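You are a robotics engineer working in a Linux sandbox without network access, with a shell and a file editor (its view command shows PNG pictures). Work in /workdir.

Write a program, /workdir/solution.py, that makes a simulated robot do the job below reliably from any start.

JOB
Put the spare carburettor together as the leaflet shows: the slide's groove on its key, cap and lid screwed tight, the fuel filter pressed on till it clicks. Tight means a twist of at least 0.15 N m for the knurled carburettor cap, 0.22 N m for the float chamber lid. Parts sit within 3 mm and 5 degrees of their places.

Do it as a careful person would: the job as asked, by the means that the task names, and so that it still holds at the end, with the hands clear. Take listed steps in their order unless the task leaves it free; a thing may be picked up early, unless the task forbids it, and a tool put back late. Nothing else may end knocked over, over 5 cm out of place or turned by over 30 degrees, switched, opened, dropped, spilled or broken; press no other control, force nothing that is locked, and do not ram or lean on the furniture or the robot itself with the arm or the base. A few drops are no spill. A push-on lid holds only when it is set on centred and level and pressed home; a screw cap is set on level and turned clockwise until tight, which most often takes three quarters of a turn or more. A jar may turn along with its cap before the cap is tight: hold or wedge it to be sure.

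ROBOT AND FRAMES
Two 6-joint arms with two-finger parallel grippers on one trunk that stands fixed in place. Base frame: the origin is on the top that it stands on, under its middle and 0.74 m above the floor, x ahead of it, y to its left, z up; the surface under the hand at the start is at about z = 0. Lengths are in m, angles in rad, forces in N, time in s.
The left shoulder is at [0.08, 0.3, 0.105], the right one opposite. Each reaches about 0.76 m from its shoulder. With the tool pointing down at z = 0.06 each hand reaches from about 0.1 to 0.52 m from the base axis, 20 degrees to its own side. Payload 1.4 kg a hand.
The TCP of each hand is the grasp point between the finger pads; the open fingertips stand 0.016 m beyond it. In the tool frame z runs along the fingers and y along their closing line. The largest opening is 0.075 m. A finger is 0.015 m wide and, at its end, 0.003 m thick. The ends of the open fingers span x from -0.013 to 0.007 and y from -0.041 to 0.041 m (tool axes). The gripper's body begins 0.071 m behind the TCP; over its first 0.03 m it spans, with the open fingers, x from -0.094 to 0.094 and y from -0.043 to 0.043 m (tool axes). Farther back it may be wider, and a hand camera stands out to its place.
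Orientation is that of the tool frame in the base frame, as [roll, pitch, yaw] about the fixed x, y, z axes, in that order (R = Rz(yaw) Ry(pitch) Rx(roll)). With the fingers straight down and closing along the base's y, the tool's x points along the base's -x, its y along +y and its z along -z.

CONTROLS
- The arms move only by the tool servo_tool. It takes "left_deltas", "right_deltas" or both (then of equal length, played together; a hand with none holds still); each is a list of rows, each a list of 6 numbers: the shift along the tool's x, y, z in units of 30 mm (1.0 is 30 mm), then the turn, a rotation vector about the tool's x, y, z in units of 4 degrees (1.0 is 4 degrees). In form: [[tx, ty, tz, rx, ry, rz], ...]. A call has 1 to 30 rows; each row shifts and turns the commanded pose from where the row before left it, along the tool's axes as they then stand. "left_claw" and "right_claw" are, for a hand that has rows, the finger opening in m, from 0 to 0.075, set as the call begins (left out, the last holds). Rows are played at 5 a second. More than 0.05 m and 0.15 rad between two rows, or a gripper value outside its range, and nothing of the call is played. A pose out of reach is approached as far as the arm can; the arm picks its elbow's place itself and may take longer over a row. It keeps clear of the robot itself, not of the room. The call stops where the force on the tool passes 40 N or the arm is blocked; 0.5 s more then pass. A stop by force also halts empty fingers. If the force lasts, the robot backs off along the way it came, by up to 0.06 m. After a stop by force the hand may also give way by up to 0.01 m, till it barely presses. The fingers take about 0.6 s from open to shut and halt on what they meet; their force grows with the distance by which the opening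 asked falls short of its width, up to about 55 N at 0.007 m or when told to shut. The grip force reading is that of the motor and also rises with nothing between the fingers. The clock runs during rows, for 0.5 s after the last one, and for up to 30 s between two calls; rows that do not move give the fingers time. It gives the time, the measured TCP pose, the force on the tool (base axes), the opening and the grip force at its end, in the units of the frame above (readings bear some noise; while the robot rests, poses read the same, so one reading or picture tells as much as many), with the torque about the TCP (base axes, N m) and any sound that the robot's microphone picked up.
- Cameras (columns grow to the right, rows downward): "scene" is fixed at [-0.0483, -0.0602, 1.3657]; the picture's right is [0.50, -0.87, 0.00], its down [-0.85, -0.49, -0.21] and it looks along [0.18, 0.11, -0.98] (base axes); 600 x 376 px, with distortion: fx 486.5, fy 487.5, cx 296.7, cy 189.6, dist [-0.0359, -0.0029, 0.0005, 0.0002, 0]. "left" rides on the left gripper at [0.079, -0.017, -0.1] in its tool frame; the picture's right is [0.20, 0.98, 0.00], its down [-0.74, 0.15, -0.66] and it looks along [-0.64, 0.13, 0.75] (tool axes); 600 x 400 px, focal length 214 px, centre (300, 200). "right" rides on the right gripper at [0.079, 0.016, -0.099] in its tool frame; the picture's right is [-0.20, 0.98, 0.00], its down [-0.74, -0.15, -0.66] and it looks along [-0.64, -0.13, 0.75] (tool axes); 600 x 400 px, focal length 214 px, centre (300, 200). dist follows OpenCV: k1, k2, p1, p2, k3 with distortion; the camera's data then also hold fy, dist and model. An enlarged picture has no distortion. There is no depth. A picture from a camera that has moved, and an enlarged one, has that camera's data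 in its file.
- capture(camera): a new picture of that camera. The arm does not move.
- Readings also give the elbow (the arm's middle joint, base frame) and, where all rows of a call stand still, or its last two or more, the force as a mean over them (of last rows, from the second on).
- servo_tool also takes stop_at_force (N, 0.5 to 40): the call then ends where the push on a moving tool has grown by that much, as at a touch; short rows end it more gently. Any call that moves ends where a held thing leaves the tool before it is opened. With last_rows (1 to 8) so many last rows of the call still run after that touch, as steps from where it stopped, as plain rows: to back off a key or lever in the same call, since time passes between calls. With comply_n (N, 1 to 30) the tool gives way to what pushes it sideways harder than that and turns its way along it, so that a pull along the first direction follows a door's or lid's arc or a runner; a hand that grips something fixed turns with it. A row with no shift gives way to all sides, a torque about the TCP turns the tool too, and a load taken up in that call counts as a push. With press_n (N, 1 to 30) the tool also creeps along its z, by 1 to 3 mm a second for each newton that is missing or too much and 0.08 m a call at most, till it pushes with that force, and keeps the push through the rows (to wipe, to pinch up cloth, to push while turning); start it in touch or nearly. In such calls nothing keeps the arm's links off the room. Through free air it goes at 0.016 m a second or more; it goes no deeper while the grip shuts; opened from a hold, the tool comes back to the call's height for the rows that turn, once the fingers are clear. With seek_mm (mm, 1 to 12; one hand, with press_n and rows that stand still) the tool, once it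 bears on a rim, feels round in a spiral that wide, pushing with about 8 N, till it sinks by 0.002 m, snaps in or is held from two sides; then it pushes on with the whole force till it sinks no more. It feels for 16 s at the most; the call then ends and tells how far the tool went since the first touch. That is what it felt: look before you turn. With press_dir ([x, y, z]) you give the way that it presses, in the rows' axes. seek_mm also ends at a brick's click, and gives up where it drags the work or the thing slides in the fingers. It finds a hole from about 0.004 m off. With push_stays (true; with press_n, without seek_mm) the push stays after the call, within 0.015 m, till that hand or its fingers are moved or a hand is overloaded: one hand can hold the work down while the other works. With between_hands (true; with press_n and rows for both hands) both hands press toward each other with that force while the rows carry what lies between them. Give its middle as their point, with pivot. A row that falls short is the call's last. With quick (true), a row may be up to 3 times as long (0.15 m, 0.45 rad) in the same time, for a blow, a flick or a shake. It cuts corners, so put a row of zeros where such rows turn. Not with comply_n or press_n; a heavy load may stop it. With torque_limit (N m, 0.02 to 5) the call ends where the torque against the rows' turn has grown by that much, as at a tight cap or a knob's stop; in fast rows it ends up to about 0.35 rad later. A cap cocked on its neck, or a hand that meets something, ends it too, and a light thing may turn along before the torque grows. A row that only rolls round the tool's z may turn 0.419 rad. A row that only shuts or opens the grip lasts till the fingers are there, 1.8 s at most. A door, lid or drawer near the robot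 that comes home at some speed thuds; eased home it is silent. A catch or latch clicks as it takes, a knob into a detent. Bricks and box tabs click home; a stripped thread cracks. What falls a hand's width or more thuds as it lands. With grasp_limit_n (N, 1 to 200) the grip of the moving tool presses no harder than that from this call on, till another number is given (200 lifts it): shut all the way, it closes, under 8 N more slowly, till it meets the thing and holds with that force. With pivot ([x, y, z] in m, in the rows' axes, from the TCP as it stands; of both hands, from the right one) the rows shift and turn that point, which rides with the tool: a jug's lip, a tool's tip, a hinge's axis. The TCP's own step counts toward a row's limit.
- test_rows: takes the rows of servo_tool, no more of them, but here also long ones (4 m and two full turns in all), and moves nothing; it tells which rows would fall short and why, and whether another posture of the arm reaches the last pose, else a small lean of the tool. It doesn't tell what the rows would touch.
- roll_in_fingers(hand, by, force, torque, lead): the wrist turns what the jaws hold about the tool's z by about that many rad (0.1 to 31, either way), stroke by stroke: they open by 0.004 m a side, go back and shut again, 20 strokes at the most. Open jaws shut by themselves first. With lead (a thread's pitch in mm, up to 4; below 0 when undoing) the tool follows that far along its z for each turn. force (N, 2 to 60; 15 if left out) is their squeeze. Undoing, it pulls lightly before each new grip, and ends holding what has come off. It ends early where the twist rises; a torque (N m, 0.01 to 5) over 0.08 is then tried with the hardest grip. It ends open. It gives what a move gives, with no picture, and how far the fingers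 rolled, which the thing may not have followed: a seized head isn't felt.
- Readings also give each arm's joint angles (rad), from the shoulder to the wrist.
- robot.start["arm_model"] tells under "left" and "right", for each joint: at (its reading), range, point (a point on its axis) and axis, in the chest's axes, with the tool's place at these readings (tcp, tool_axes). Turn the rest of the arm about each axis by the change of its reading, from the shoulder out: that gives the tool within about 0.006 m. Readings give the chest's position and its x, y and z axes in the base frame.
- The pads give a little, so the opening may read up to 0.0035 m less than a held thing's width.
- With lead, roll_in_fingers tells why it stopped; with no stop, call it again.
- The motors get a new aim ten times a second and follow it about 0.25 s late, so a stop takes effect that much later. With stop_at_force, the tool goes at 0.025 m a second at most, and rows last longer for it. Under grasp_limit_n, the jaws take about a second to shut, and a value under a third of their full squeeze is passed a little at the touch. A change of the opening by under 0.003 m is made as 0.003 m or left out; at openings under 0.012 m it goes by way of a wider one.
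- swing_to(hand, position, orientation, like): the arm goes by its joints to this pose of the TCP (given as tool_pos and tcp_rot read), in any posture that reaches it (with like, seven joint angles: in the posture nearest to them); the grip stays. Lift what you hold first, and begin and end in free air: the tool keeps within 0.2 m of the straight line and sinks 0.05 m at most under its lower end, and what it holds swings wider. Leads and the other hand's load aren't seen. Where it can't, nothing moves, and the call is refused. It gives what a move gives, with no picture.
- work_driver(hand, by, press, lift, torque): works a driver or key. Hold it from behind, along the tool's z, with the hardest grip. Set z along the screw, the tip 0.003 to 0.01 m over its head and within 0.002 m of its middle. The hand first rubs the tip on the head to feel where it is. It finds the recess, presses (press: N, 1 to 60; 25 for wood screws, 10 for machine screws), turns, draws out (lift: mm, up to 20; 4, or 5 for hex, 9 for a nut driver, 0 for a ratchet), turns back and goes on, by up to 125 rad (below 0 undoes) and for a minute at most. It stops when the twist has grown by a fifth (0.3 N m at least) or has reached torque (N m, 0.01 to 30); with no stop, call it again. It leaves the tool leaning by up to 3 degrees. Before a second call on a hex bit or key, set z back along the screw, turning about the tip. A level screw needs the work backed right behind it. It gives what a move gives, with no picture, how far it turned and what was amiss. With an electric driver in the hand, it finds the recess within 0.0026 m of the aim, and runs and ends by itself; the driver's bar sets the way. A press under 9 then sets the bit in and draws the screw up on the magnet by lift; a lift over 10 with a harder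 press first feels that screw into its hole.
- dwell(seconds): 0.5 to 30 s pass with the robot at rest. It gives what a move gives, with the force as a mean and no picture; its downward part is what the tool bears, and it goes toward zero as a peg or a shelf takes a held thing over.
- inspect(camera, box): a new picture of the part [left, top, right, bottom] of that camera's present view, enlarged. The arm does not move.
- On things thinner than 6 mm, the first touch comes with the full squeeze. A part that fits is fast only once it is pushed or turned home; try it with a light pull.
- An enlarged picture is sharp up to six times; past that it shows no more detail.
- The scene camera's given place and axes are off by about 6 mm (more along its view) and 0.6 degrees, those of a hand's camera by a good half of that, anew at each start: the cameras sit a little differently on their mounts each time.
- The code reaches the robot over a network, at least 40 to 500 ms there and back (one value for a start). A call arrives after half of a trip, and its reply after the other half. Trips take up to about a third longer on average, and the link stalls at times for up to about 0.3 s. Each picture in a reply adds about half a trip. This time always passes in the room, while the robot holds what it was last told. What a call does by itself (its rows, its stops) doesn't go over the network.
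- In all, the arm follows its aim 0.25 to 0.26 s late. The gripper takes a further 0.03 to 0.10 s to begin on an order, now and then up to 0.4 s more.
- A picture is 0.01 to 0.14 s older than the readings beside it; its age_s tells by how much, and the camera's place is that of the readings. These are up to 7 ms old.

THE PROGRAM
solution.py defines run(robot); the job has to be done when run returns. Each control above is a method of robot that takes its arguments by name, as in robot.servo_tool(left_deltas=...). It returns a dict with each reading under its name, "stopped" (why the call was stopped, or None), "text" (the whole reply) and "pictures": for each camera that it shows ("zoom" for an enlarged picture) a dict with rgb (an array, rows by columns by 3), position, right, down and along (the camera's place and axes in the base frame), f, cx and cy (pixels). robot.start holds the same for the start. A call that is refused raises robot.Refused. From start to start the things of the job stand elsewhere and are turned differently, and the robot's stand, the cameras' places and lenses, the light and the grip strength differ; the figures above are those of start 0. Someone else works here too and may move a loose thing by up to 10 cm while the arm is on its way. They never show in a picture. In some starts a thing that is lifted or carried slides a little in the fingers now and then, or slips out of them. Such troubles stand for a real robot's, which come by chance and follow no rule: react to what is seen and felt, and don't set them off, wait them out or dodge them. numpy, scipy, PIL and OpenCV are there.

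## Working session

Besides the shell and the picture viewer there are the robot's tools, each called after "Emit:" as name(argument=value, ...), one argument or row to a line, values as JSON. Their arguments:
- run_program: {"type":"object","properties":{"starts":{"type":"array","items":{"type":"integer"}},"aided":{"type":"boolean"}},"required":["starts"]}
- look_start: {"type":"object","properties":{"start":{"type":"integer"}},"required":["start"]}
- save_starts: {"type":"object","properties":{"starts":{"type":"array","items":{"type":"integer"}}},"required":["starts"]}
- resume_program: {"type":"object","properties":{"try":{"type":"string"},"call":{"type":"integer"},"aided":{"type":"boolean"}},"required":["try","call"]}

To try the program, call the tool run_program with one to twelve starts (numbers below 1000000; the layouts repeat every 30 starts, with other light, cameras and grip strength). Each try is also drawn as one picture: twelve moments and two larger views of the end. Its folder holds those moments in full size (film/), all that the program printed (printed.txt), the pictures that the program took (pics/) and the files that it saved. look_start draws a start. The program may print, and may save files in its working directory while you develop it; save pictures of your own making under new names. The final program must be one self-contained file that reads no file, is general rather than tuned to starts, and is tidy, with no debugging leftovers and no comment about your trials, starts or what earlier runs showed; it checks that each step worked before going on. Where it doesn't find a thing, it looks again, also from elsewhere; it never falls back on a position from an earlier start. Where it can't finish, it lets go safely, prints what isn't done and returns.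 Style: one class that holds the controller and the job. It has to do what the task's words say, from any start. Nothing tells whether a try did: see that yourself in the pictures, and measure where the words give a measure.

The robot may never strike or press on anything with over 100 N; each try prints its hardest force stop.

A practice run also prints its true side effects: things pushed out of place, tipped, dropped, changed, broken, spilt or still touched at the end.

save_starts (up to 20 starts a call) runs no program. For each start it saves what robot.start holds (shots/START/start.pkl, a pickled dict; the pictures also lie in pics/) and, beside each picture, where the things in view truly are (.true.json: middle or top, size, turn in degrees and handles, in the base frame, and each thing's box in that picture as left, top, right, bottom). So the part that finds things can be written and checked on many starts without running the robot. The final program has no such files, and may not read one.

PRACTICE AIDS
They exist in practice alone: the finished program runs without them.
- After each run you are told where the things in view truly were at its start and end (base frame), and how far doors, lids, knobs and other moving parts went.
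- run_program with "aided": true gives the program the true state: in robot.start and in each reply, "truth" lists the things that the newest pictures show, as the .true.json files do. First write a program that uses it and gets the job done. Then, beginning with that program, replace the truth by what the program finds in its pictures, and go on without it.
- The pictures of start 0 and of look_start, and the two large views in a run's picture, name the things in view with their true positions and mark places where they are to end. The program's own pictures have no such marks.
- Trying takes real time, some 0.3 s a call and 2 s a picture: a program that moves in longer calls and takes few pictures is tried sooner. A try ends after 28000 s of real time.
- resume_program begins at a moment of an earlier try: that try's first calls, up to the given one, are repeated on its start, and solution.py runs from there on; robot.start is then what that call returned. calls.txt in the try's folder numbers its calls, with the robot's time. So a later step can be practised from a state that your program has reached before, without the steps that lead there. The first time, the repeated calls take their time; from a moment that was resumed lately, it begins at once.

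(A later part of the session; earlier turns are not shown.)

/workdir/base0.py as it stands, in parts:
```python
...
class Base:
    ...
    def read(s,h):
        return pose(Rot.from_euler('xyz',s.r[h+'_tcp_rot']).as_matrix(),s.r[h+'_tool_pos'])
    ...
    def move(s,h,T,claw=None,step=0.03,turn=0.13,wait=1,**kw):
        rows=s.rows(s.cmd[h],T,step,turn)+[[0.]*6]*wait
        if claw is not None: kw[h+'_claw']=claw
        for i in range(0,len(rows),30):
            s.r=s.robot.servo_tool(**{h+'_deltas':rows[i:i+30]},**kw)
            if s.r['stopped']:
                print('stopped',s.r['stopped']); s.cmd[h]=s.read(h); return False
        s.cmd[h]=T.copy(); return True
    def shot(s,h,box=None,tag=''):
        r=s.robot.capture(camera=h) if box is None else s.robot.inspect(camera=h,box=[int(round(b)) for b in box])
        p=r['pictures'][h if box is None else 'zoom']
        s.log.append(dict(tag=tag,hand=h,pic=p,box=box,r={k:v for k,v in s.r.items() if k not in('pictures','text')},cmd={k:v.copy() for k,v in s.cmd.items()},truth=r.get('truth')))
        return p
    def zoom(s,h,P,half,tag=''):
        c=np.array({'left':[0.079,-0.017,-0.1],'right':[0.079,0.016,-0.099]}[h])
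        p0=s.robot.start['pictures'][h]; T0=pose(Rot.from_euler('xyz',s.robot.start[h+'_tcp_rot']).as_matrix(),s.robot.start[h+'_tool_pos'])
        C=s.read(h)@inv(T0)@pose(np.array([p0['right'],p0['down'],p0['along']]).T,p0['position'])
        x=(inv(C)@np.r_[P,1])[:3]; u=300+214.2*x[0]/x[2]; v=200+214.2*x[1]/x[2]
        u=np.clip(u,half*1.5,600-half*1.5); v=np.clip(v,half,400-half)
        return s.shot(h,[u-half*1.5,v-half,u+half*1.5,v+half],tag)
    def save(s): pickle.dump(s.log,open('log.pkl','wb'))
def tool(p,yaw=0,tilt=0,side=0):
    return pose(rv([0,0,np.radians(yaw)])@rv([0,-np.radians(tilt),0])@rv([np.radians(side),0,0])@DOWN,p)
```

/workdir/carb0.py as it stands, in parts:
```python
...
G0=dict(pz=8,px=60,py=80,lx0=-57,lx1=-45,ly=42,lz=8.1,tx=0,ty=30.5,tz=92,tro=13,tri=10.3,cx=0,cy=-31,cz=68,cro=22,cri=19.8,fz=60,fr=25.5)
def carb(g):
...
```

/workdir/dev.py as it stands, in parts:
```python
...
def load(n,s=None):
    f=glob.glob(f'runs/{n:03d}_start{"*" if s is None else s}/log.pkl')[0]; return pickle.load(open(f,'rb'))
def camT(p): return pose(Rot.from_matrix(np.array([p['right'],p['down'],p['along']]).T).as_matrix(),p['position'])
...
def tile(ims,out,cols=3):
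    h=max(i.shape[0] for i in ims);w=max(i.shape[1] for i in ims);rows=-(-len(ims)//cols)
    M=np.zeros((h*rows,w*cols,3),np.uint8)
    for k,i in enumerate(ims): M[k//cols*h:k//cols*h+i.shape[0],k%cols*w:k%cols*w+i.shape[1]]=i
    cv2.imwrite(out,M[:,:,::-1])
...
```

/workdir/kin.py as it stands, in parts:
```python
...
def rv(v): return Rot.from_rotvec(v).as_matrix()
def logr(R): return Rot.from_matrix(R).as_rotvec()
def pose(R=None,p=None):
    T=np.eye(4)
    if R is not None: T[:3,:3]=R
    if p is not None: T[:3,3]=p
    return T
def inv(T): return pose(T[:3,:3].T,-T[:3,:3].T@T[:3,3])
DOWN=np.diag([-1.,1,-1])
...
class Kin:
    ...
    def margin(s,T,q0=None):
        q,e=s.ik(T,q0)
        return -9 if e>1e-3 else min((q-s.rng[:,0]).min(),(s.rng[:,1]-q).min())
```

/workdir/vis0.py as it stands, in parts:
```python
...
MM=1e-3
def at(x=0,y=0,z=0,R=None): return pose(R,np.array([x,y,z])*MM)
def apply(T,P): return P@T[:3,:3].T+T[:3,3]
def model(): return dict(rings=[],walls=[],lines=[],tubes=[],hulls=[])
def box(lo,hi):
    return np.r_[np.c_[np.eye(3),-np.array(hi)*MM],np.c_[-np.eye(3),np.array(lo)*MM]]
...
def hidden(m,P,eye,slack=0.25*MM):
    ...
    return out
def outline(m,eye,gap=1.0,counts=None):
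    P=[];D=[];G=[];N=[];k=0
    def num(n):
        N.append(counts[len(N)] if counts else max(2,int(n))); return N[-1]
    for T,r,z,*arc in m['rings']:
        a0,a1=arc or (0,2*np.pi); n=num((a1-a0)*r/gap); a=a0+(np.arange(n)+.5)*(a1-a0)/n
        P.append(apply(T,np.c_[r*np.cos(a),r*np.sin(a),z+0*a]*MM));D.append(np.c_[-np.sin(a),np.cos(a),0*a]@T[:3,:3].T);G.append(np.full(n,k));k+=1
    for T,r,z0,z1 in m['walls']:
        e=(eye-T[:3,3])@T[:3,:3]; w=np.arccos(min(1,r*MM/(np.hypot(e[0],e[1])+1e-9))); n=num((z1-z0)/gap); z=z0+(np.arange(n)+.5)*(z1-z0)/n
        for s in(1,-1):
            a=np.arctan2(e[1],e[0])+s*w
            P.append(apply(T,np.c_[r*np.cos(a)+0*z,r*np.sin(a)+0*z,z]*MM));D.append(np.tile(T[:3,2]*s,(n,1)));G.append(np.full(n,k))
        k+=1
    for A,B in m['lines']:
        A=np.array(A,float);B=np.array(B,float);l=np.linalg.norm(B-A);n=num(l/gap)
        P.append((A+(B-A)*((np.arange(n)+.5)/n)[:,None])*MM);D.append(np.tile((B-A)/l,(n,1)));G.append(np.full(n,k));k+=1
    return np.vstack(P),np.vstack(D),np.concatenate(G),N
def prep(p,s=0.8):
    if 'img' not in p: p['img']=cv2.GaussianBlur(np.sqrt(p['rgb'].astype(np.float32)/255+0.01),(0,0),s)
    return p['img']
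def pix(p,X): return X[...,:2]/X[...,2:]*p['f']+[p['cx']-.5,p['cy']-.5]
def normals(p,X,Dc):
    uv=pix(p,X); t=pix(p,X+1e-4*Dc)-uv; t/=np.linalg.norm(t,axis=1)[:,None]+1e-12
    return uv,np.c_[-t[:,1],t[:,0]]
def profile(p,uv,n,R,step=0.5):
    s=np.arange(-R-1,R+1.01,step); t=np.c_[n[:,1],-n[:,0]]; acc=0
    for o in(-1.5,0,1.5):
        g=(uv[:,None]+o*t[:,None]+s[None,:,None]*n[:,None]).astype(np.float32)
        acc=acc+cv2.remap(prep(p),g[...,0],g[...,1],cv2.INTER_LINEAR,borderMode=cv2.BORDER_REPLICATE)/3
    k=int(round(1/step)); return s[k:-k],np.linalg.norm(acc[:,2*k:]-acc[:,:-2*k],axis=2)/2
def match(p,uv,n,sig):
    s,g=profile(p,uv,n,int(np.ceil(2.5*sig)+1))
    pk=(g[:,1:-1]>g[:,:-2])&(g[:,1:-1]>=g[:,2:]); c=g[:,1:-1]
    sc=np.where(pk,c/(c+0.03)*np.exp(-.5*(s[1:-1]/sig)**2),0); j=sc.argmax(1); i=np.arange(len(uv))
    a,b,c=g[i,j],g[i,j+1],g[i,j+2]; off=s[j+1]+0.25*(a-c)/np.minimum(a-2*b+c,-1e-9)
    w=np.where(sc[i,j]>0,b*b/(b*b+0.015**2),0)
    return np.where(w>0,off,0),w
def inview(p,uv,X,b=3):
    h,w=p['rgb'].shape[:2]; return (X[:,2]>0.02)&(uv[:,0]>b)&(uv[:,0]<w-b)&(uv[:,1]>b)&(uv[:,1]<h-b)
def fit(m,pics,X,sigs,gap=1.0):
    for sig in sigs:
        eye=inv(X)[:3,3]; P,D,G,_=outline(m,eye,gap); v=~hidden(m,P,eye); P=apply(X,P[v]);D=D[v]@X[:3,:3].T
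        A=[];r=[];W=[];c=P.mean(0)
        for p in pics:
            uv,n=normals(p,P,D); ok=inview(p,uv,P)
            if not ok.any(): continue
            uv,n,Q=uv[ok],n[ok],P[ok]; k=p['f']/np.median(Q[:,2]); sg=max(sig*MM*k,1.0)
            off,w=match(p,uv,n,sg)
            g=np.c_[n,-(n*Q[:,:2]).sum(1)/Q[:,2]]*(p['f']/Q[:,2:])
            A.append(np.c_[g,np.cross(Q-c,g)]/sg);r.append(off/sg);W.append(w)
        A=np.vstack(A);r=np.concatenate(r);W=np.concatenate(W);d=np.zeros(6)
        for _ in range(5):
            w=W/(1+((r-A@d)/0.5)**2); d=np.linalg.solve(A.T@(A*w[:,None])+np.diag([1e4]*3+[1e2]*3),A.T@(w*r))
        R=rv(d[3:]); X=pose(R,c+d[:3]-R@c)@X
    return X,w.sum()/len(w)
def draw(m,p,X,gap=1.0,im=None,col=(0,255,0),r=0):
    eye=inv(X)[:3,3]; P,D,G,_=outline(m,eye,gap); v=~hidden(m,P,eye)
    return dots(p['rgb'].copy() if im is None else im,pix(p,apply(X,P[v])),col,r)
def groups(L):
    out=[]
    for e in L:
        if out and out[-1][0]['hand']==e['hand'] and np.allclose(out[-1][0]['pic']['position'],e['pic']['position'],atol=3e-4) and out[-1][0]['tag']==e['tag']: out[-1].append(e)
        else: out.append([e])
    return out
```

View /workdir/v/a.png

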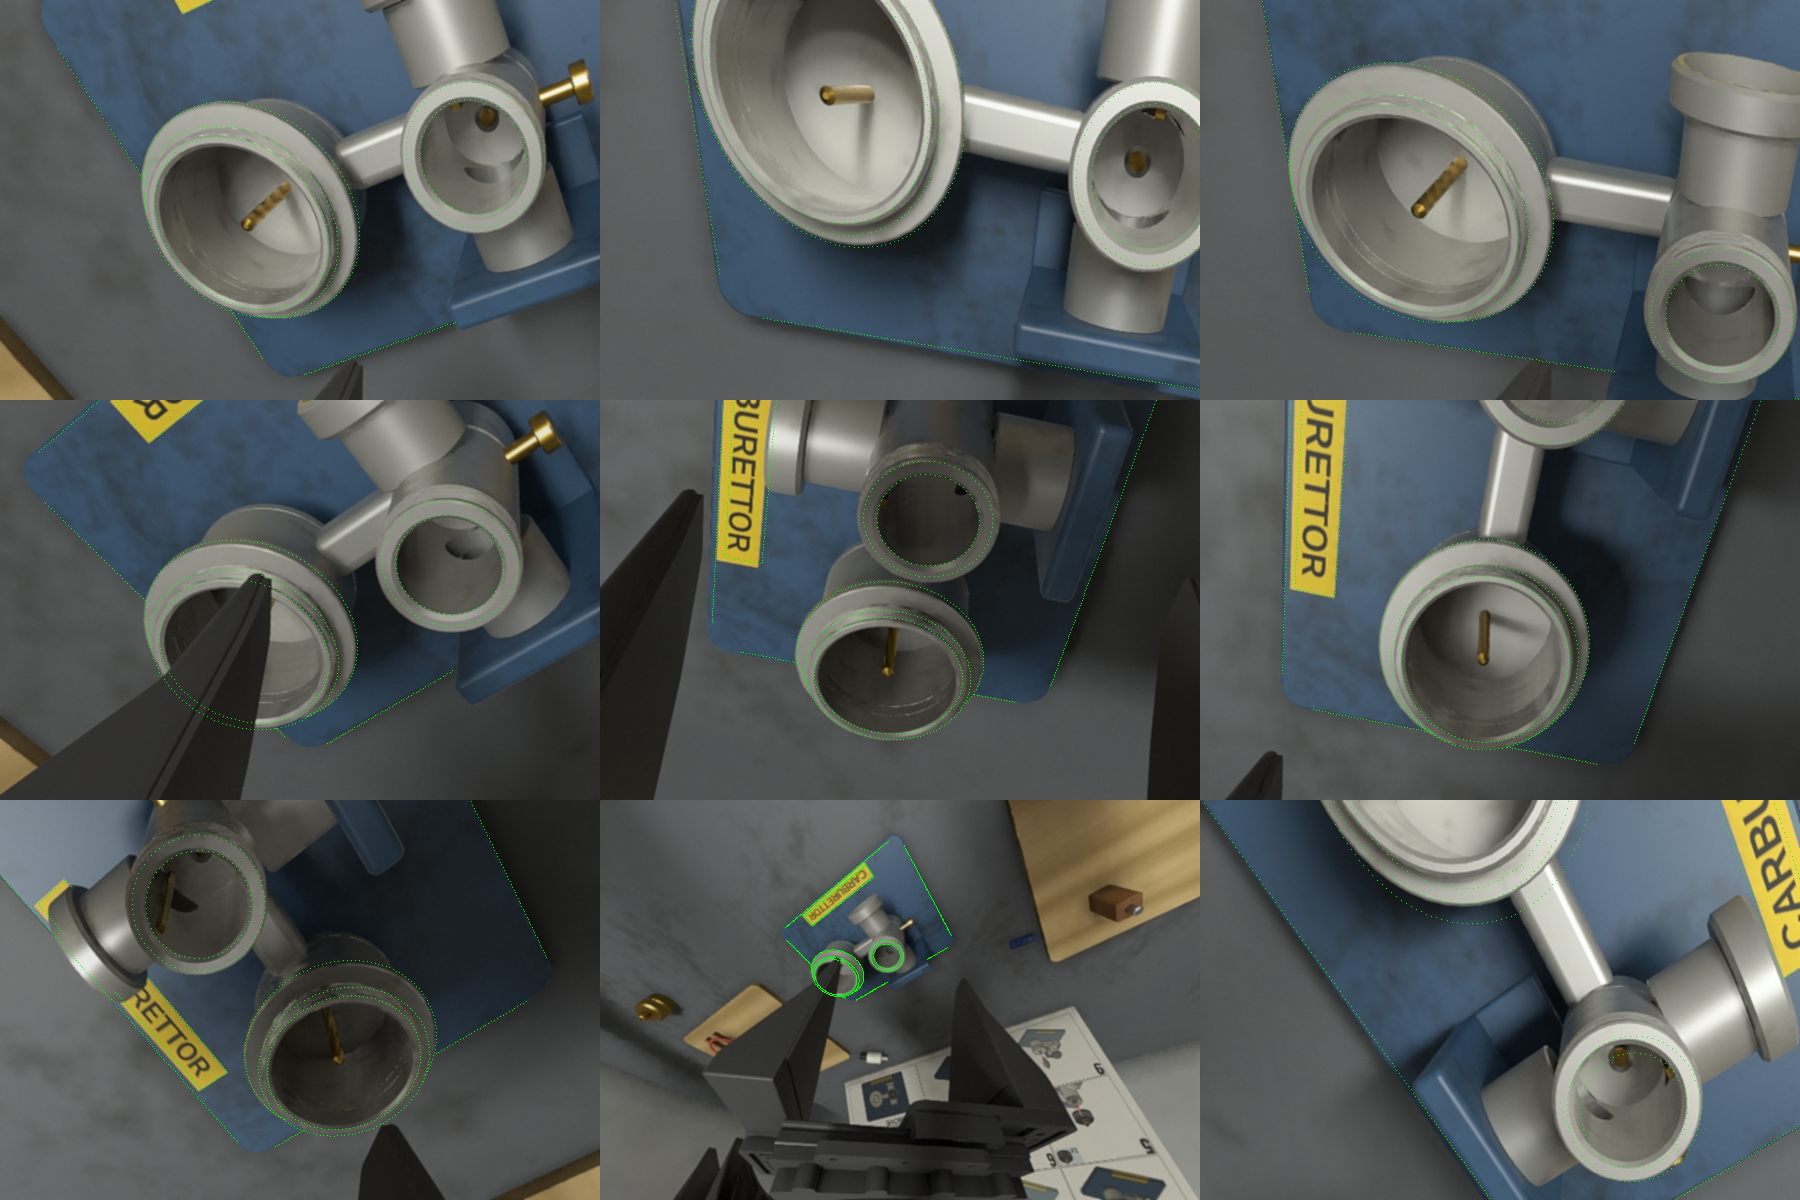

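```bash
cd /workdir; cat >> vis0.py <<'EOF'
def bundle(fn,g,free,sets,sigs,gap=1.0,prior=None,verbose=True):
    """sets: list of [pics,X]; refines the shape numbers in g and the poses"""
    g=dict(g); nf=len(free); n=nf+6*len(sets)
    for sig in sigs:
        A=[];r=[];W=[];cs=[];GG=[]
        for k,(pics,X) in enumerate(sets):
            eye=inv(X)[:3,3]; m=fn(g); P0,D,G,cnt=outline(m,eye,gap); v=~hidden(m,P0,eye)
            dP=np.stack([(outline(fn({**g,f:g[f]+.01}),eye,gap,cnt)[0]-P0)[v]@X[:3,:3].T/.01/MM for f in free],2)
            P=apply(X,P0[v]);D=D[v]@X[:3,:3].T;c=P.mean(0);cs.append(c)
            for p in pics:
                uv,nn=normals(p,P,D); ok=inview(p,uv,P)
                if 'mask' in p: ok[ok]&=p['mask'][uv[ok,1].astype(int),uv[ok,0].astype(int)]==0
                if not ok.any(): continue
                uv,nn,Q=uv[ok],nn[ok],P[ok]; kk=p['f']/np.median(Q[:,2]); sg=max(sig*MM*kk,1.0)
                off,w=match(p,uv,nn,sg)
                gr=np.c_[nn,-(nn*Q[:,:2]).sum(1)/Q[:,2]]*(p['f']/Q[:,2:])
                a=np.zeros((len(Q),n)); a[:,:nf]=np.einsum('ij,ijk->ik',gr,dP[ok]); a[:,nf+6*k:nf+6*k+6]=np.c_[gr,np.cross(Q-c,gr)]
                A.append(a/sg);r.append(off/sg);W.append(w);GG.append(np.c_[G[v][ok],np.full(len(Q),sg/kk/MM)])
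        A=np.vstack(A);r=np.concatenate(r);W=np.concatenate(W);d=np.zeros(n);GG=np.vstack(GG)
        reg=np.diag([1e5]*nf+([1e4]*3+[1e2]*3)*len(sets))
        for _ in range(6):
            w=W/(1+((r-A@d)/0.5)**2); H=A.T@(A*w[:,None])+reg; d=np.linalg.solve(H,A.T@(w*r))
        for i,f in enumerate(free): g[f]+=d[i]/MM
        for k in range(len(sets)):
            e=d[nf+6*k:nf+6*k+6];R=rv(e[3:]);c=cs[k]; sets[k][1]=pose(R,c+e[:3]-R@c)@sets[k][1]
    if verbose:
        sd=np.sqrt(np.diag(np.linalg.inv(H)))[:nf]/MM
        print({f:'%.2f(%.2f)'%(g[f],s) for f,s in zip(free,sd)})
        print('per edge',{int(k):'%.2f/%.2f'%(w[GG[:,0]==k].mean(),np.median(np.abs((r-A@d)*GG[:,1])[GG[:,0]==k])) for k in np.unique(GG[:,0])})
    return g
EOF
cat > t1.py <<'EOF'
from carb0 import *
L=load(4); Xs=pickle.load(open('v/x4.pkl','rb'))
sets=[[[e['pic'] for e in g],X] for g,X in zip(groups(L),Xs)][:8]
free=[k for k in G0 if k not in('pz','py','px')]
g=bundle(carb,G0,free,sets,[1.5,1.5,1,1,1,1,.7,.7,.7,.5,.5,.5,.3,.3,.3])
pickle.dump(g,open('v/g.pkl','wb'))
for (pics,X),gr in zip(sets,groups(L)):
    true=at(285,77)@inv(X); rd=camT(pics[0]); r=gr[0]['r']
    tcp=pose(Rot.from_euler('xyz',r['left_tcp_rot']).as_matrix(),r['left_tool_pos'])
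    tt=true@inv(rd)@tcp
    print(gr[0]['tag'],np.array(r['left_joint angles'])[J],'cam',(true[:3,3]-rd[:3,3])*1e3,'tcp',(tt[:3,3]-tcp[:3,3])*1e3,np.degrees(logr(true[:3,:3]@rd[:3,:3].T)))
EOF
time python3 t1.py
cat > e2.py <<'EOF'
def run(robot):
    b=Base(robot); c=np.array(b.truth['spare carburettor']['centre']); c[2]=0
    rng=np.random.default_rng(int(c[0]*1000+c[1]*3000)+1000)
    for h,sg in(('left',1),('right',-1)):
        home=b.cmd[h].copy()
        b.move(h,tool([0.33,0.27*sg,0.155],-20*sg))
        Ts=[]
        while len(Ts)<22:
            yaw=-sg*rng.uniform(-30,140); az=np.degrees(np.arctan2(c[1]-.3*sg,c[0]-.06))
            t=rng.choice([0,0,0,15,30]); sd=rng.choice([0,0,-15,15])
            R=rv([0,0,np.radians(az)])@rv([0,-np.radians(t),0])@rv([np.radians(sd),0,0])@rv([0,0,np.radians(yaw-az)])@DOWN
            look=R@np.array([-0.35,0.0,0.93])
            cam=c+[0,0,0.04]+rng.normal(size=3)*0.012-look*rng.uniform(0.19,0.27)
            T=pose(R,cam-R@np.array([0.079,-0.017*sg,-0.1]))
            if T[2,3]<0.135 or T[0,3]>c[0]+0.09 or b.kin[h].margin(T)<0.03 or cam[2]<0.16: continue
            Ts.append((yaw,T))
        Ts.sort(key=lambda x:-x[0]*sg)
        for k,(y,T) in enumerate(Ts):
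            b.move(h,T); b.shot(h,None,f'{h}{k}'); b.zoom(h,c+[0,0,0.04],90,f'{h}{k}')
        b.move(h,tool([0.33,0.27*sg,0.155],-60*sg)); b.move(h,home)
    b.save()
EOF
cat kin.py base0.py e2.py > solution.py
```

```text
{'lx0': '-59.74(0.03)', 'lx1': '-46.15(0.03)', 'ly': '42.68(0.05)', 'lz': '9.15(0.13)', 'tx': '-1.73(0.11)', 'ty': '29.78(0.10)', 'tz': '89.51(0.25)', 'tro': '14.14(0.03)', 'tri': '10.41(0.02)', 'cx': '-1.49(0.08)', 'cy': '-33.32(0.12)', 'cz': '65.94(0.21)', 'cro': '22.53(0.03)', 'cri': '18.86(0.03)', 'fz': '58.64(0.22)', 'fr': '26.04(0.03)'}
per edge {0: '0.47/0.26', 1: '0.46/0.20', 2: '0.25/0.42', 3: '0.47/0.25', 4: '0.67/0.12', 5: '0.55/0.13', 6: '0.60/0.15', 7: '0.49/0.20', 8: '0.16/0.70', 9: '0.60/0.25', 10: '0.65/0.23', 11: '0.67/0.23', 12: '0.68/0.17'}
a [0.62 0.4  1.26 1.48 1.57 0.09] cam [5.17 2.22 1.02] tcp [ 2.59  4.1  -1.4 ] [ 1.54  1.33 -0.6 ]
b [0.53 0.44 1.21 1.49 1.57 0.53] cam [5.02 4.11 0.22] tcp [ 2.84  5.56 -1.26] [ 1.28  1.36 -0.56]
c [0.61 0.22 1.5  1.42 1.57 0.61] cam [ 5.83  5.73 -1.18] tcp [ 3.11  7.02 -3.09] [ 1.25  1.68 -0.65]
d [ 0.7   0.26  1.46  1.43  1.57 -0.08] cam [5.26 2.62 0.64] tcp [ 2.79  5.53 -2.25] [ 1.92  1.25 -0.38]
e [ 0.8   0.2   1.53  1.42  1.57 -0.77] cam [3.49 2.05 0.56] tcp [ 0.84  5.68 -2.66] [ 2.13  1.32 -0.26]
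f [ 0.95  0.46  1.21  1.47  1.57 -0.62] cam [ 3.99 -0.77  0.93] tcp [ 1.98  4.11 -3.17] [ 2.88  0.79 -0.48]
g [ 0.97  0.13  1.61  1.41  1.57 -1.47] cam [ 1.64  3.1  -3.42] tcp [-0.66  7.58 -4.96] [ 2.4   1.1  -0.37]
d2 [ 0.7   0.25  1.46  1.43  1.57 -0.08] cam [5.04 0.78 1.5 ] tcp [ 2.26  4.2  -1.79] [ 2.28  1.38 -0.49]
real	0m2.671s
user	0m4.455s
sys	0m0.176s
```

Emit:
run_program(
  starts=[0,1,5],
  aided=true,
)

```text
start 0: the program ran to its end; ended at 125 s after 138 calls; force stops 0; side effects: none; picture: runs/005_start0/film.png
truly, at the start (base frame, m): spare carburettor middle [0.285, 0.077, 0.046], turned -90.0 degrees; throttle slide middle [0.207, 0.473, 0.017], turned -106.0 degrees; jet needle middle [0.385, 0.297, 0.033], turned -90.0 degrees; slide spring middle [0.391, 0.221, 0.005], turned -11.0 degrees; brass float middle [0.197, -0.235, 0.018], turned -164.0 degrees; red fibre washer middle [0.3, -0.233, 0.018], turned -90.0 degrees; float chamber lid middle [0.405, -0.192, 0.022], turned -144.0 degrees; fuel filter middle [0.461, -0.055, 0.01], turned -133.0 degrees; slide parts board middle [0.345, 0.342, 0.023], turned -90.0 degrees; float parts board middle [0.345, -0.188, 0.01], turned -90.0 degrees; carburettor leaflet middle [0.614, 0.039, 0.133], turned -95.0 degrees
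truly, at the end (base frame, m): spare carburettor middle [0.285, 0.077, 0.046], turned -90.0 degrees; throttle slide middle [0.207, 0.473, 0.017], turned -106.0 degrees; slide spring middle [0.391, 0.221, 0.005], turned -11.0 degrees; brass float middle [0.197, -0.235, 0.018], turned -164.0 degrees; red fibre washer middle [0.3, -0.233, 0.018], turned -90.0 degrees; float chamber lid middle [0.405, -0.192, 0.022], turned -144.0 degrees; fuel filter middle [0.461, -0.055, 0.01], turned -133.0 degrees; slide parts board middle [0.345, 0.342, 0.023], turned -90.0 degrees; float parts board middle [0.345, -0.188, 0.01], turned -90.0 degrees; carburettor leaflet middle [0.614, 0.039, 0.133], turned -95.0 degrees

start 1: the program ran to its end; ended at 102 s after 138 calls; force stops 0; side effects: none; picture: runs/005_start1/film.png
truly, at the start (base frame, m): spare carburettor middle [0.235, 0.027, 0.046], turned -90.0 degrees; throttle slide middle [0.242, 0.366, 0.026], turned -124.0 degrees; slide spring middle [0.39, 0.193, 0.013], turned 37.0 degrees; brass float middle [0.14, -0.191, 0.018], turned 129.0 degrees; red fibre washer middle [0.25, -0.283, 0.018], turned -90.0 degrees; knurled carburettor cap middle [0.335, 0.174, 0.013], turned 56.0 degrees; float chamber lid middle [0.178, -0.264, 0.018], turned -86.0 degrees; fuel filter middle [0.285, -0.097, 0.01], turned 102.0 degrees; float parts board middle [0.295, -0.238, 0.01], turned -90.0 degrees; slide parts board middle [0.244, 0.347, 0.023], turned -78.0 degrees; carburettor leaflet middle [0.517, -0.027, 0.133], turned -91.0 degrees
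truly, at the end (base frame, m): spare carburettor middle [0.235, 0.027, 0.046], turned -90.0 degrees; throttle slide middle [0.242, 0.366, 0.026], turned -124.0 degrees; slide spring middle [0.39, 0.193, 0.013], turned 37.0 degrees; brass float middle [0.14, -0.191, 0.018], turned 129.0 degrees; red fibre washer middle [0.25, -0.283, 0.018], turned -90.0 degrees; knurled carburettor cap middle [0.335, 0.174, 0.013], turned 56.0 degrees; float chamber lid middle [0.178, -0.264, 0.018], turned -86.0 degrees; fuel filter middle [0.285, -0.097, 0.01], turned 102.0 degrees; float parts board middle [0.295, -0.238, 0.01], turned -90.0 degrees; slide parts board middle [0.244, 0.347, 0.023], turned -78.0 degrees; carburettor leaflet middle [0.517, -0.027, 0.133], turned -91.0 degrees

start 5: the program ran to its end; ended at 114 s after 138 calls; force stops 0; side effects: none; picture: runs/005_start5/film.png
truly, at the start (base frame, m): spare carburettor middle [0.235, -0.023, 0.046], turned -90.0 degrees; throttle slide middle [0.436, 0.229, 0.017], turned -179.0 degrees; slide spring middle [0.278, 0.133, 0.013], turned -108.0 degrees; brass float middle [0.362, -0.291, 0.027], turned -7.0 degrees; red fibre washer middle [0.25, -0.333, 0.018], turned -90.0 degrees; knurled carburettor cap middle [0.21, 0.222, 0.022], turned 114.0 degrees; float chamber lid middle [0.155, -0.4, 0.013], turned -92.0 degrees; fuel filter middle [0.35, -0.149, 0.01], turned -64.0 degrees; float parts board middle [0.295, -0.288, 0.01], turned -90.0 degrees; slide parts board middle [0.261, 0.291, 0.023], turned -80.0 degrees; carburettor leaflet middle [0.576, -0.042, 0.133], turned -89.0 degrees
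truly, at the end (base frame, m): spare carburettor middle [0.235, -0.023, 0.046], turned -90.0 degrees; throttle slide middle [0.436, 0.229, 0.017], turned -179.0 degrees; jet needle middle [0.308, 0.254, 0.033], turned -80.0 degrees; slide spring middle [0.278, 0.133, 0.013], turned -108.0 degrees; brass float middle [0.362, -0.291, 0.027], turned -7.0 degrees; red fibre washer middle [0.25, -0.333, 0.018], turned -90.0 degrees; knurled carburettor cap middle [0.21, 0.222, 0.022], turned 114.0 degrees; float chamber lid middle [0.155, -0.4, 0.013], turned -92.0 degrees; fuel filter middle [0.35, -0.149, 0.01], turned -64.0 degrees; float parts board middle [0.295, -0.288, 0.01], turned -90.0 degrees; slide parts board middle [0.261, 0.291, 0.023], turned -80.0 degrees; carburettor leaflet middle [0.576, -0.042, 0.133], turned -89.0 degrees
```

```bash
cd /workdir; cat >> vis0.py <<'EOF'
def addmask(e):
    p=e['pic']; poly=np.array([(246,148),(228,150),(90,270),(90,400),(495,400),(495,320),(372,170),(346,176),(338,300),(224,320)],float)
    if e['hand']=='right': poly[:,0]=600-poly[:,0]
    uv=(poly-[300,200])/214.2*p['f']+[p['cx'],p['cy']]
    p['mask']=cv2.fillPoly(np.zeros(p['rgb'].shape[:2],np.uint8),[uv.astype(np.int32)],1)
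def readT(r,h): return pose(Rot.from_euler('xyz',r[h+'_tcp_rot']).as_matrix(),r[h+'_tool_pos'])
EOF
sed -i "s/            uv,n=normals(p,P,D); ok=inview(p,uv,P)/            uv,n=normals(p,P,D); ok=inview(p,uv,P)\n            if 'mask' in p: ok[ok]\&=p['mask'][uv[ok,1].astype(int),uv[ok,0].astype(int)]==0/" vis0.py
cat > t2.py <<'EOF'
from carb0 import *
g=pickle.load(open('v/g.pkl','rb'))
rng=np.random.default_rng(0); data=[]
for s,c in((0,(285,77)),(1,(235,27)),(5,(235,-23))):
    L=load(5,s); prev=np.eye(4)
    for e in L: addmask(e)
    for gr in groups(L):
        pics=[e['pic'] for e in gr]; X0=inv(camT(pics[0]))@at(*c); best=None
        for t in range(14):
            X=X0@prev@pose(rv(rng.normal(size=3)*0.02*(t>0)),rng.normal(size=3)*0.005*(t>0))
            X,sc=fit(carb(g),pics[:1],X,[6,5,4,3,3,2,2,1.5,1,1],2)
            if best is None or sc>best[0]: best=(sc,X)
        X,sc=fit(carb(g),pics,best[1],[1.5,1,1,.7,.5,.5]); 
        if sc>0.42: prev=inv(X0)@X
        data.append(dict(s=s,c=c,gr=gr,X=X,sc=sc))
    print(s,np.array([d['sc'] for d in data if d['s']==s]))
for d in data:
    for e in d['gr']: e['pic'].pop('img',None)
pickle.dump(data,open('v/d5.pkl','wb'))
tile([draw(carb(g),d['gr'][1]['pic'],d['X']) for d in data[3::11]],'v/a.png',3)
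EOF
time python3 t2.py
```

```text
0 [0.43 0.52 0.53 0.55 0.53 0.44 0.49 0.52 0.51 0.44 0.45 0.54 0.58 0.49 0.43 0.54 0.49 0.52 0.5  0.48 0.55 0.48 0.25 0.25 0.56 0.46 0.52 0.49 0.54 0.49 0.58 0.47 0.5  0.55 0.53 0.58 0.54 0.46 0.54
 0.53 0.45 0.53 0.51 0.55]
1 [0.52 0.55 0.51 0.55 0.52 0.57 0.5  0.57 0.51 0.57 0.57 0.57 0.55 0.54 0.58 0.54 0.56 0.55 0.57 0.53 0.55 0.57 0.23 0.3  0.53 0.54 0.5  0.5  0.5  0.55 0.49 0.44 0.45 0.52 0.47 0.48 0.44 0.43 0.54
 0.57 0.55 0.49 0.59 0.55]
5 [0.54 0.52 0.56 0.57 0.58 0.53 0.51 0.34 0.55 0.55 0.52 0.51 0.55 0.55 0.47 0.54 0.54 0.38 0.56 0.53 0.55 0.57 0.55 0.33 0.26 0.27 0.22 0.22 0.21 0.32 0.35 0.28 0.56 0.49 0.47 0.57 0.43 0.55 0.57
 0.57 0.52 0.5  0.57 0.49 0.3 ]
real	1m2.580s
user	1m1.687s
sys	0m1.036s
```

View /workdir/v/a.png

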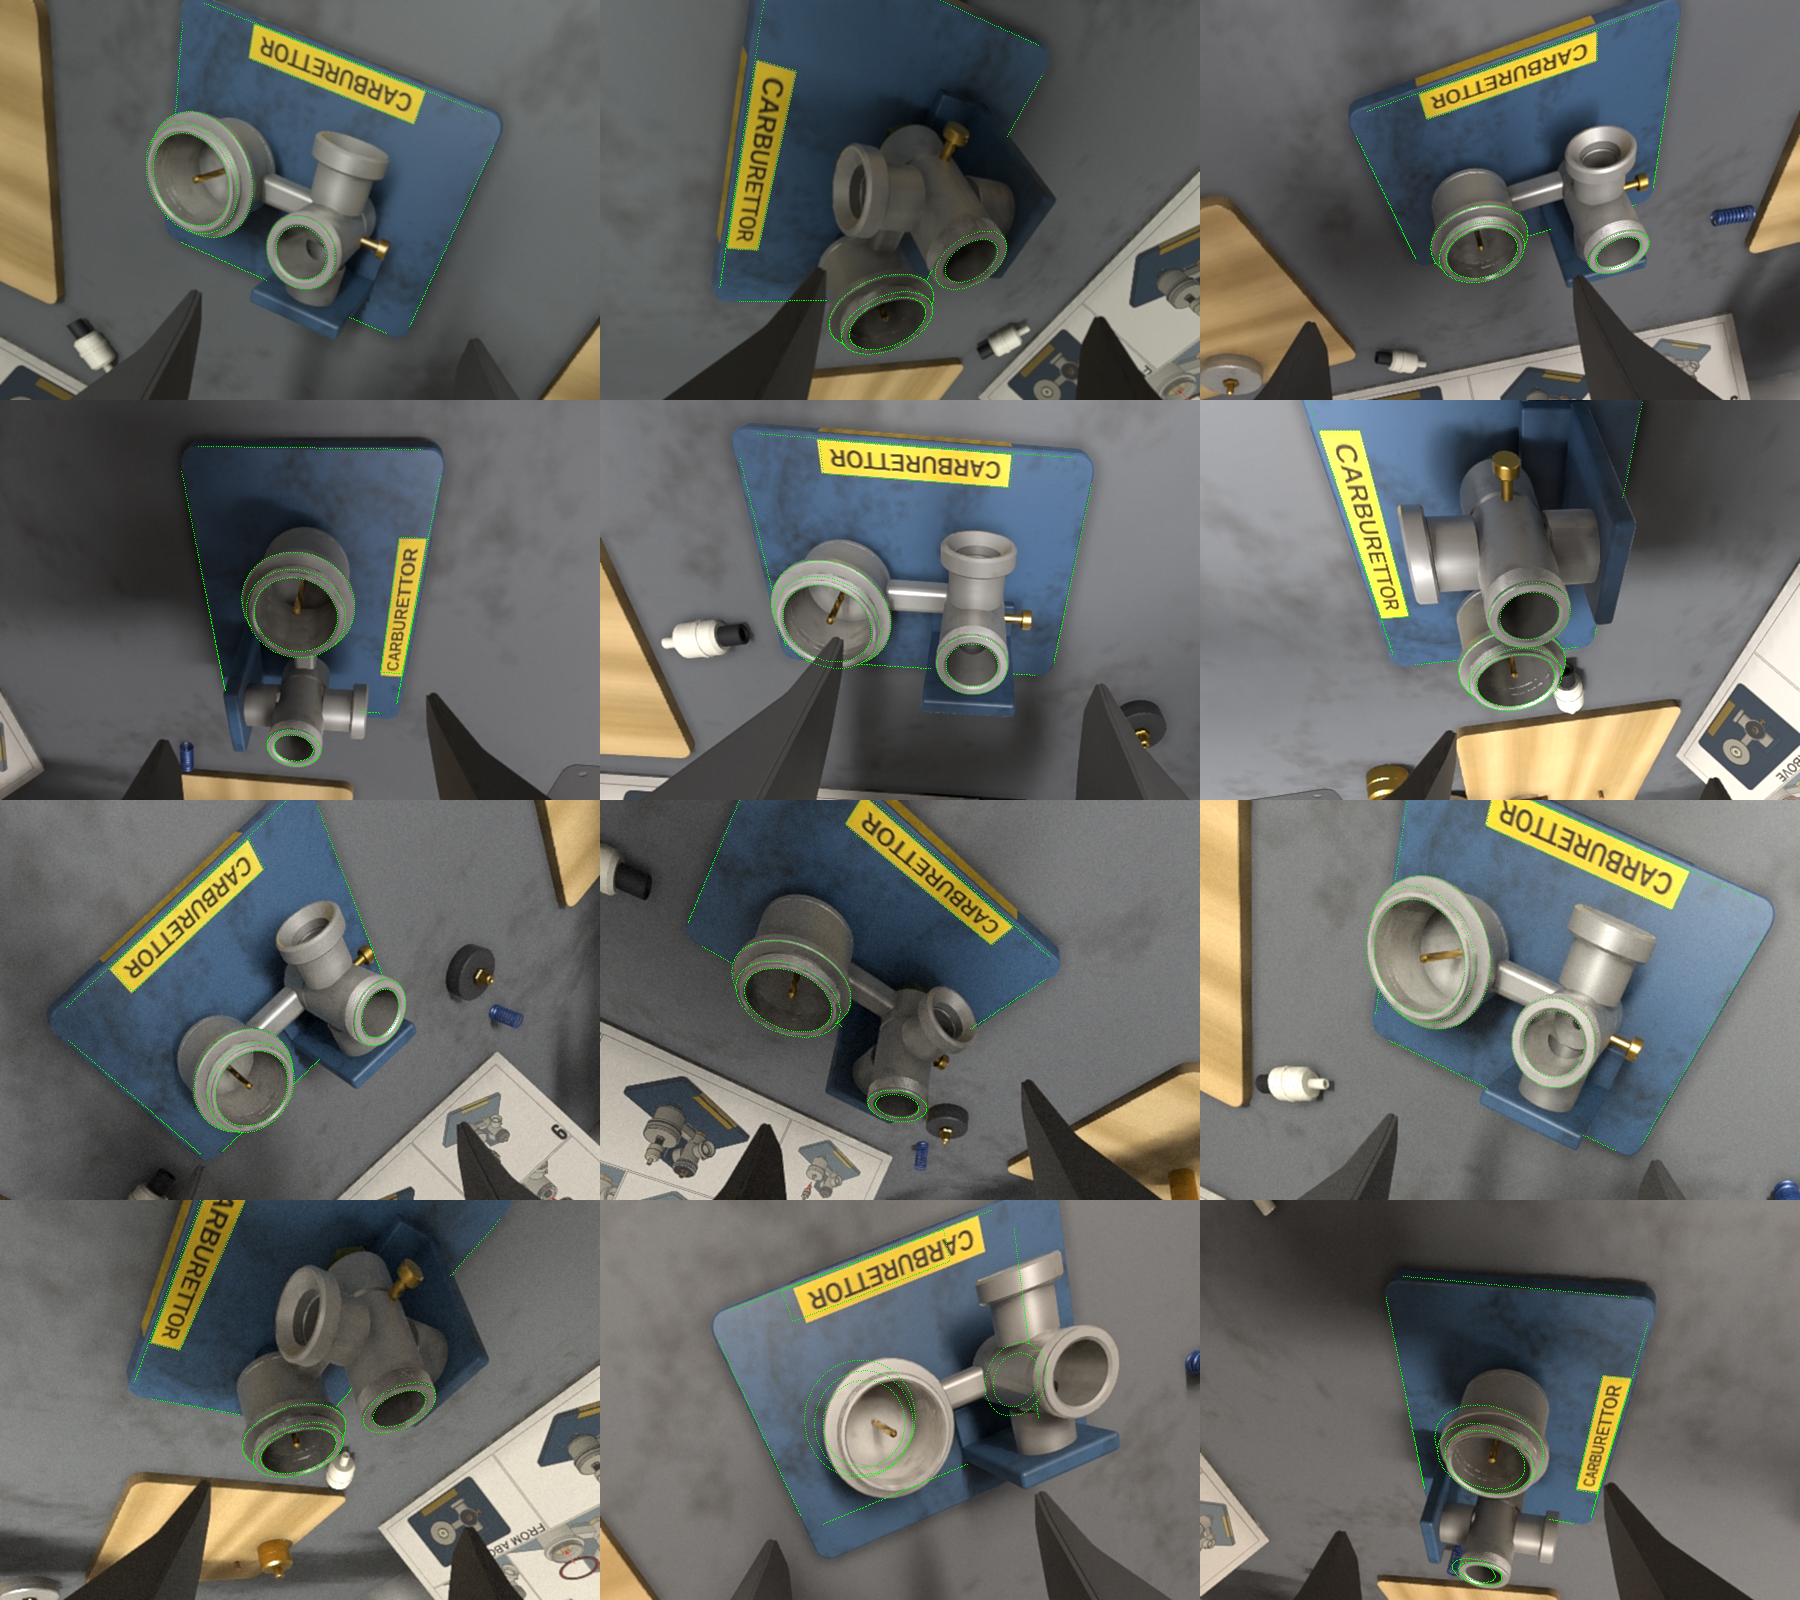

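```bash
cd /workdir; python3 - <<'EOF'
import re
s=open('vis0.py').read()
old=s[s.index('def outline'):s.index('def prep')]
new='''def outline(m,eye,gap=1.0,counts=None):
    P=[];D=[];G=[];N=[];V=[];k=0
    def num(n):
        N.append(counts[len(N)] if counts else max(2,int(n))); return N[-1]
    for T,r,z,*side in m['rings']:
        n=num(2*np.pi*r/gap); a=(np.arange(n)+.5)*2*np.pi/n; u=np.c_[np.cos(a),np.sin(a),0*a]
        P.append(apply(T,(r*u+[0,0,z])*MM));D.append(np.c_[-np.sin(a),np.cos(a),0*a]@T[:3,:3].T);G.append(np.full(n,k));k+=1
        V.append((((eye-P[-1])*(u@T[:3,:3].T)).sum(1)*side[0]>0) if side else np.ones(n,bool))
    for T,r,z0,z1 in m['walls']:
        e=(eye-T[:3,3])@T[:3,:3]; w=np.arccos(min(1,r*MM/(np.hypot(e[0],e[1])+1e-9))); n=num((z1-z0)/gap); z=z0+(np.arange(n)+.5)*(z1-z0)/n
        for s in(1,-1):
            a=np.arctan2(e[1],e[0])+s*w
            P.append(apply(T,np.c_[r*np.cos(a)+0*z,r*np.sin(a)+0*z,z]*MM));D.append(np.tile(T[:3,2]*s,(n,1)));G.append(np.full(n,k));V.append(np.ones(n,bool))
        k+=1
    for A,B,*face in m['lines']:
        A=np.array(A,float);B=np.array(B,float);l=np.linalg.norm(B-A);n=num(l/gap)
        P.append((A+(B-A)*((np.arange(n)+.5)/n)[:,None])*MM);D.append(np.tile((B-A)/l,(n,1)));G.append(np.full(n,k));k+=1
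        V.append(np.full(n,all((eye-A*MM)@f>0 for f in face)))
    P=np.vstack(P);V=np.concatenate(V)
    if not counts: V[V]=~hidden(m,P[V],eye)
    return P,np.vstack(D),np.concatenate(G),N,V
'''
s=s.replace(old,new)
s=s.replace("P,D,G,_=outline(m,eye,gap); v=~hidden(m,P,eye)","P,D,G,_,v=outline(m,eye,gap)").replace("P0,D,G,cnt=outline(m,eye,gap); v=~hidden(m,P0,eye)","P0,D,G,cnt,v=outline(m,eye,gap)")
s=s.replace("def profile(p,uv,n,R,step=0.5):","def profile(p,uv,n,R,step=0.5):")
open('vis0.py','w').write(s)
EOF
cat > carb1.py <<'EOF'
from vis0 import *
G1=dict(pt=7.5,pb=0.5,px=60,py=80,lx0=-59,lx1=-45.6,ly0=-42.5,ly1=42.5,lz=9,tx=-1,ty=30,tz=91,tro=13.3,tz2=90.5,tro2=14,tri=10.4,cx=-1,cy=-33,cz=67,cro=21.5,cro2=22.2,cz2=66.5,cri=18.9,fz=59.5,fr=26,fb=56.5,wr=22,wb=30,tw=14,bz=56,bx=-35,br=14,bx2=-28,bw=11.5,mw=12.5,pinr=1.3)
def carb(g):
    m=model(); px=g['px'];py=g['py']
    for s in(1,-1):
        for z,k in((g['pt'],-1),(g['pb'],1)):
            m['lines']+=[([s*px,-70,z],[s*px,70,z],[s*k,0,0]),([-50,s*py,z],[50,s*py,z],[0,s*k,0])]
    c=[[g['lx0'],g['ly0'],g['lz']],[g['lx1'],g['ly0'],g['lz']],[g['lx1'],g['ly1'],g['lz']],[g['lx0'],g['ly1'],g['lz']]]
    m['lines']+=[(c[i],c[(i+1)%4]) for i in range(4)]
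    T=at(g['tx'],g['ty']);C=at(g['cx'],g['cy']);B=at(0,g['ty'],g['bz'],rv([0,np.pi/2,0]))
    m['rings']+=[(T,g['tro2'],g['tz2'],-1),(T,g['tri'],g['tz']),(C,g['cro2'],g['cz2'],-1),(C,g['cri'],g['cz']),(C,g['fr'],g['fz']),(C,g['wr'],g['wb'],1),(B,g['br'],g['bx']),(B,g['br'],g['bx2'])]
    m['walls']+=[(C,g['wr'],32,55),(T,g['tw'],70,84),(B,g['bw'],-26,-14),(B,g['mw'],14,27),(C,g['pinr'],40,60),(B,g['br'],-34,-29)]
    m['tubes']+=[(T,g['tri'],g['tw'],30,g['tz2']),(T,g['tri'],13,30,g['tz']),(C,g['cri'],g['wr'],g['wb'],g['cz2']),(C,g['cri'],21,40,g['cz']),(C,g['cri'],g['fr'],g['fb'],g['fz']),(B,0,g['bw'],-30,-11),(B,0,g['mw'],11,30),(B,0,g['br'],g['bx'],g['bx2'])]
    m['hulls']+=[box([27,9,8],[35,52,80]),box([-6,-14,38],[5,18,50])]
    return m
EOF
cat > t3.py <<'EOF'
from carb1 import *
data=pickle.load(open('v/d5.pkl','rb'))
good=[d for d in data if d['sc']>0.5][::2]
sets=[[[e['pic'] for e in d['gr'][1:]],d['X']] for d in good]
L=load(4); Xs=pickle.load(open('v/x4.pkl','rb'))
for e in L: addmask(e)
sets+=[[[e['pic'] for e in g],X] for g,X in zip(groups(L),Xs)][:7]
free=[k for k in G1 if k not in('pb','py','px','tro','cro','fb')]
g=bundle(carb,G1,free,sets,[1.5,1.5,1,1,1,1,.7,.7,.7,.5,.5,.5,.3,.3,.3],gap=1.5)
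pickle.dump(g,open('v/g1.pkl','wb'))
tile([cv2.resize(draw(carb(g),s[0][-1],s[1],.7),None,fx=1.5,fy=1.5) for s in (sets[-1],sets[-3],sets[-5],sets[-7],sets[1],sets[13])],'v/a.png',2)
EOF
time python3 t3.py
```

```text
{'pt': '8.04(0.13)', 'lx0': '-59.85(0.02)', 'lx1': '-46.25(0.02)', 'ly0': '-43.03(0.04)', 'ly1': '42.87(0.04)', 'lz': '8.64(0.09)', 'tx': '-1.61(0.04)', 'ty': '30.47(0.03)', 'tz': '88.63(0.11)', 'tz2': '89.60(0.12)', 'tro2': '14.13(0.02)', 'tri': '10.46(0.01)', 'cx': '-1.42(0.03)', 'cy': '-32.75(0.03)', 'cz': '66.19(0.11)', 'cro2': '20.92(0.02)', 'cz2': '67.26(0.11)', 'cri': '18.82(0.01)', 'fz': '58.51(0.10)', 'fr': '26.08(0.01)', 'wr': '21.88(0.02)', 'wb': '25.71(0.12)', 'tw': '14.46(0.02)', 'bz': '57.11(0.10)', 'bx': '-37.23(0.03)', 'br': '15.26(0.02)', 'bx2': '-30.98(0.03)', 'bw': '11.70(0.02)', 'mw': '12.31(0.02)', 'pinr': '1.34(0.02)'}
per edge {0: '0.67/0.12', 1: '0.69/0.08', 2: '0.52/0.18', 3: '0.66/0.10', 4: '0.70/0.11', 5: '0.61/0.13', 6: '0.39/0.25', 7: '0.61/0.14', 8: '0.53/0.18', 9: '0.46/0.21', 10: '0.60/0.12', 11: '0.66/0.12', 12: '0.61/0.15', 13: '0.48/0.19', 14: '0.49/0.19', 15: '0.38/0.27', 17: '0.50/0.18', 18: '0.57/0.11', 19: '0.16/0.61', 20: '0.26/0.60', 21: '0.62/0.09', 22: '0.70/0.12', 23: '0.86/0.05', 24: '0.58/0.16', 25: '0.88/0.05'}
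real	0m32.539s
user	0m40.875s
sys	0m1.171s
```

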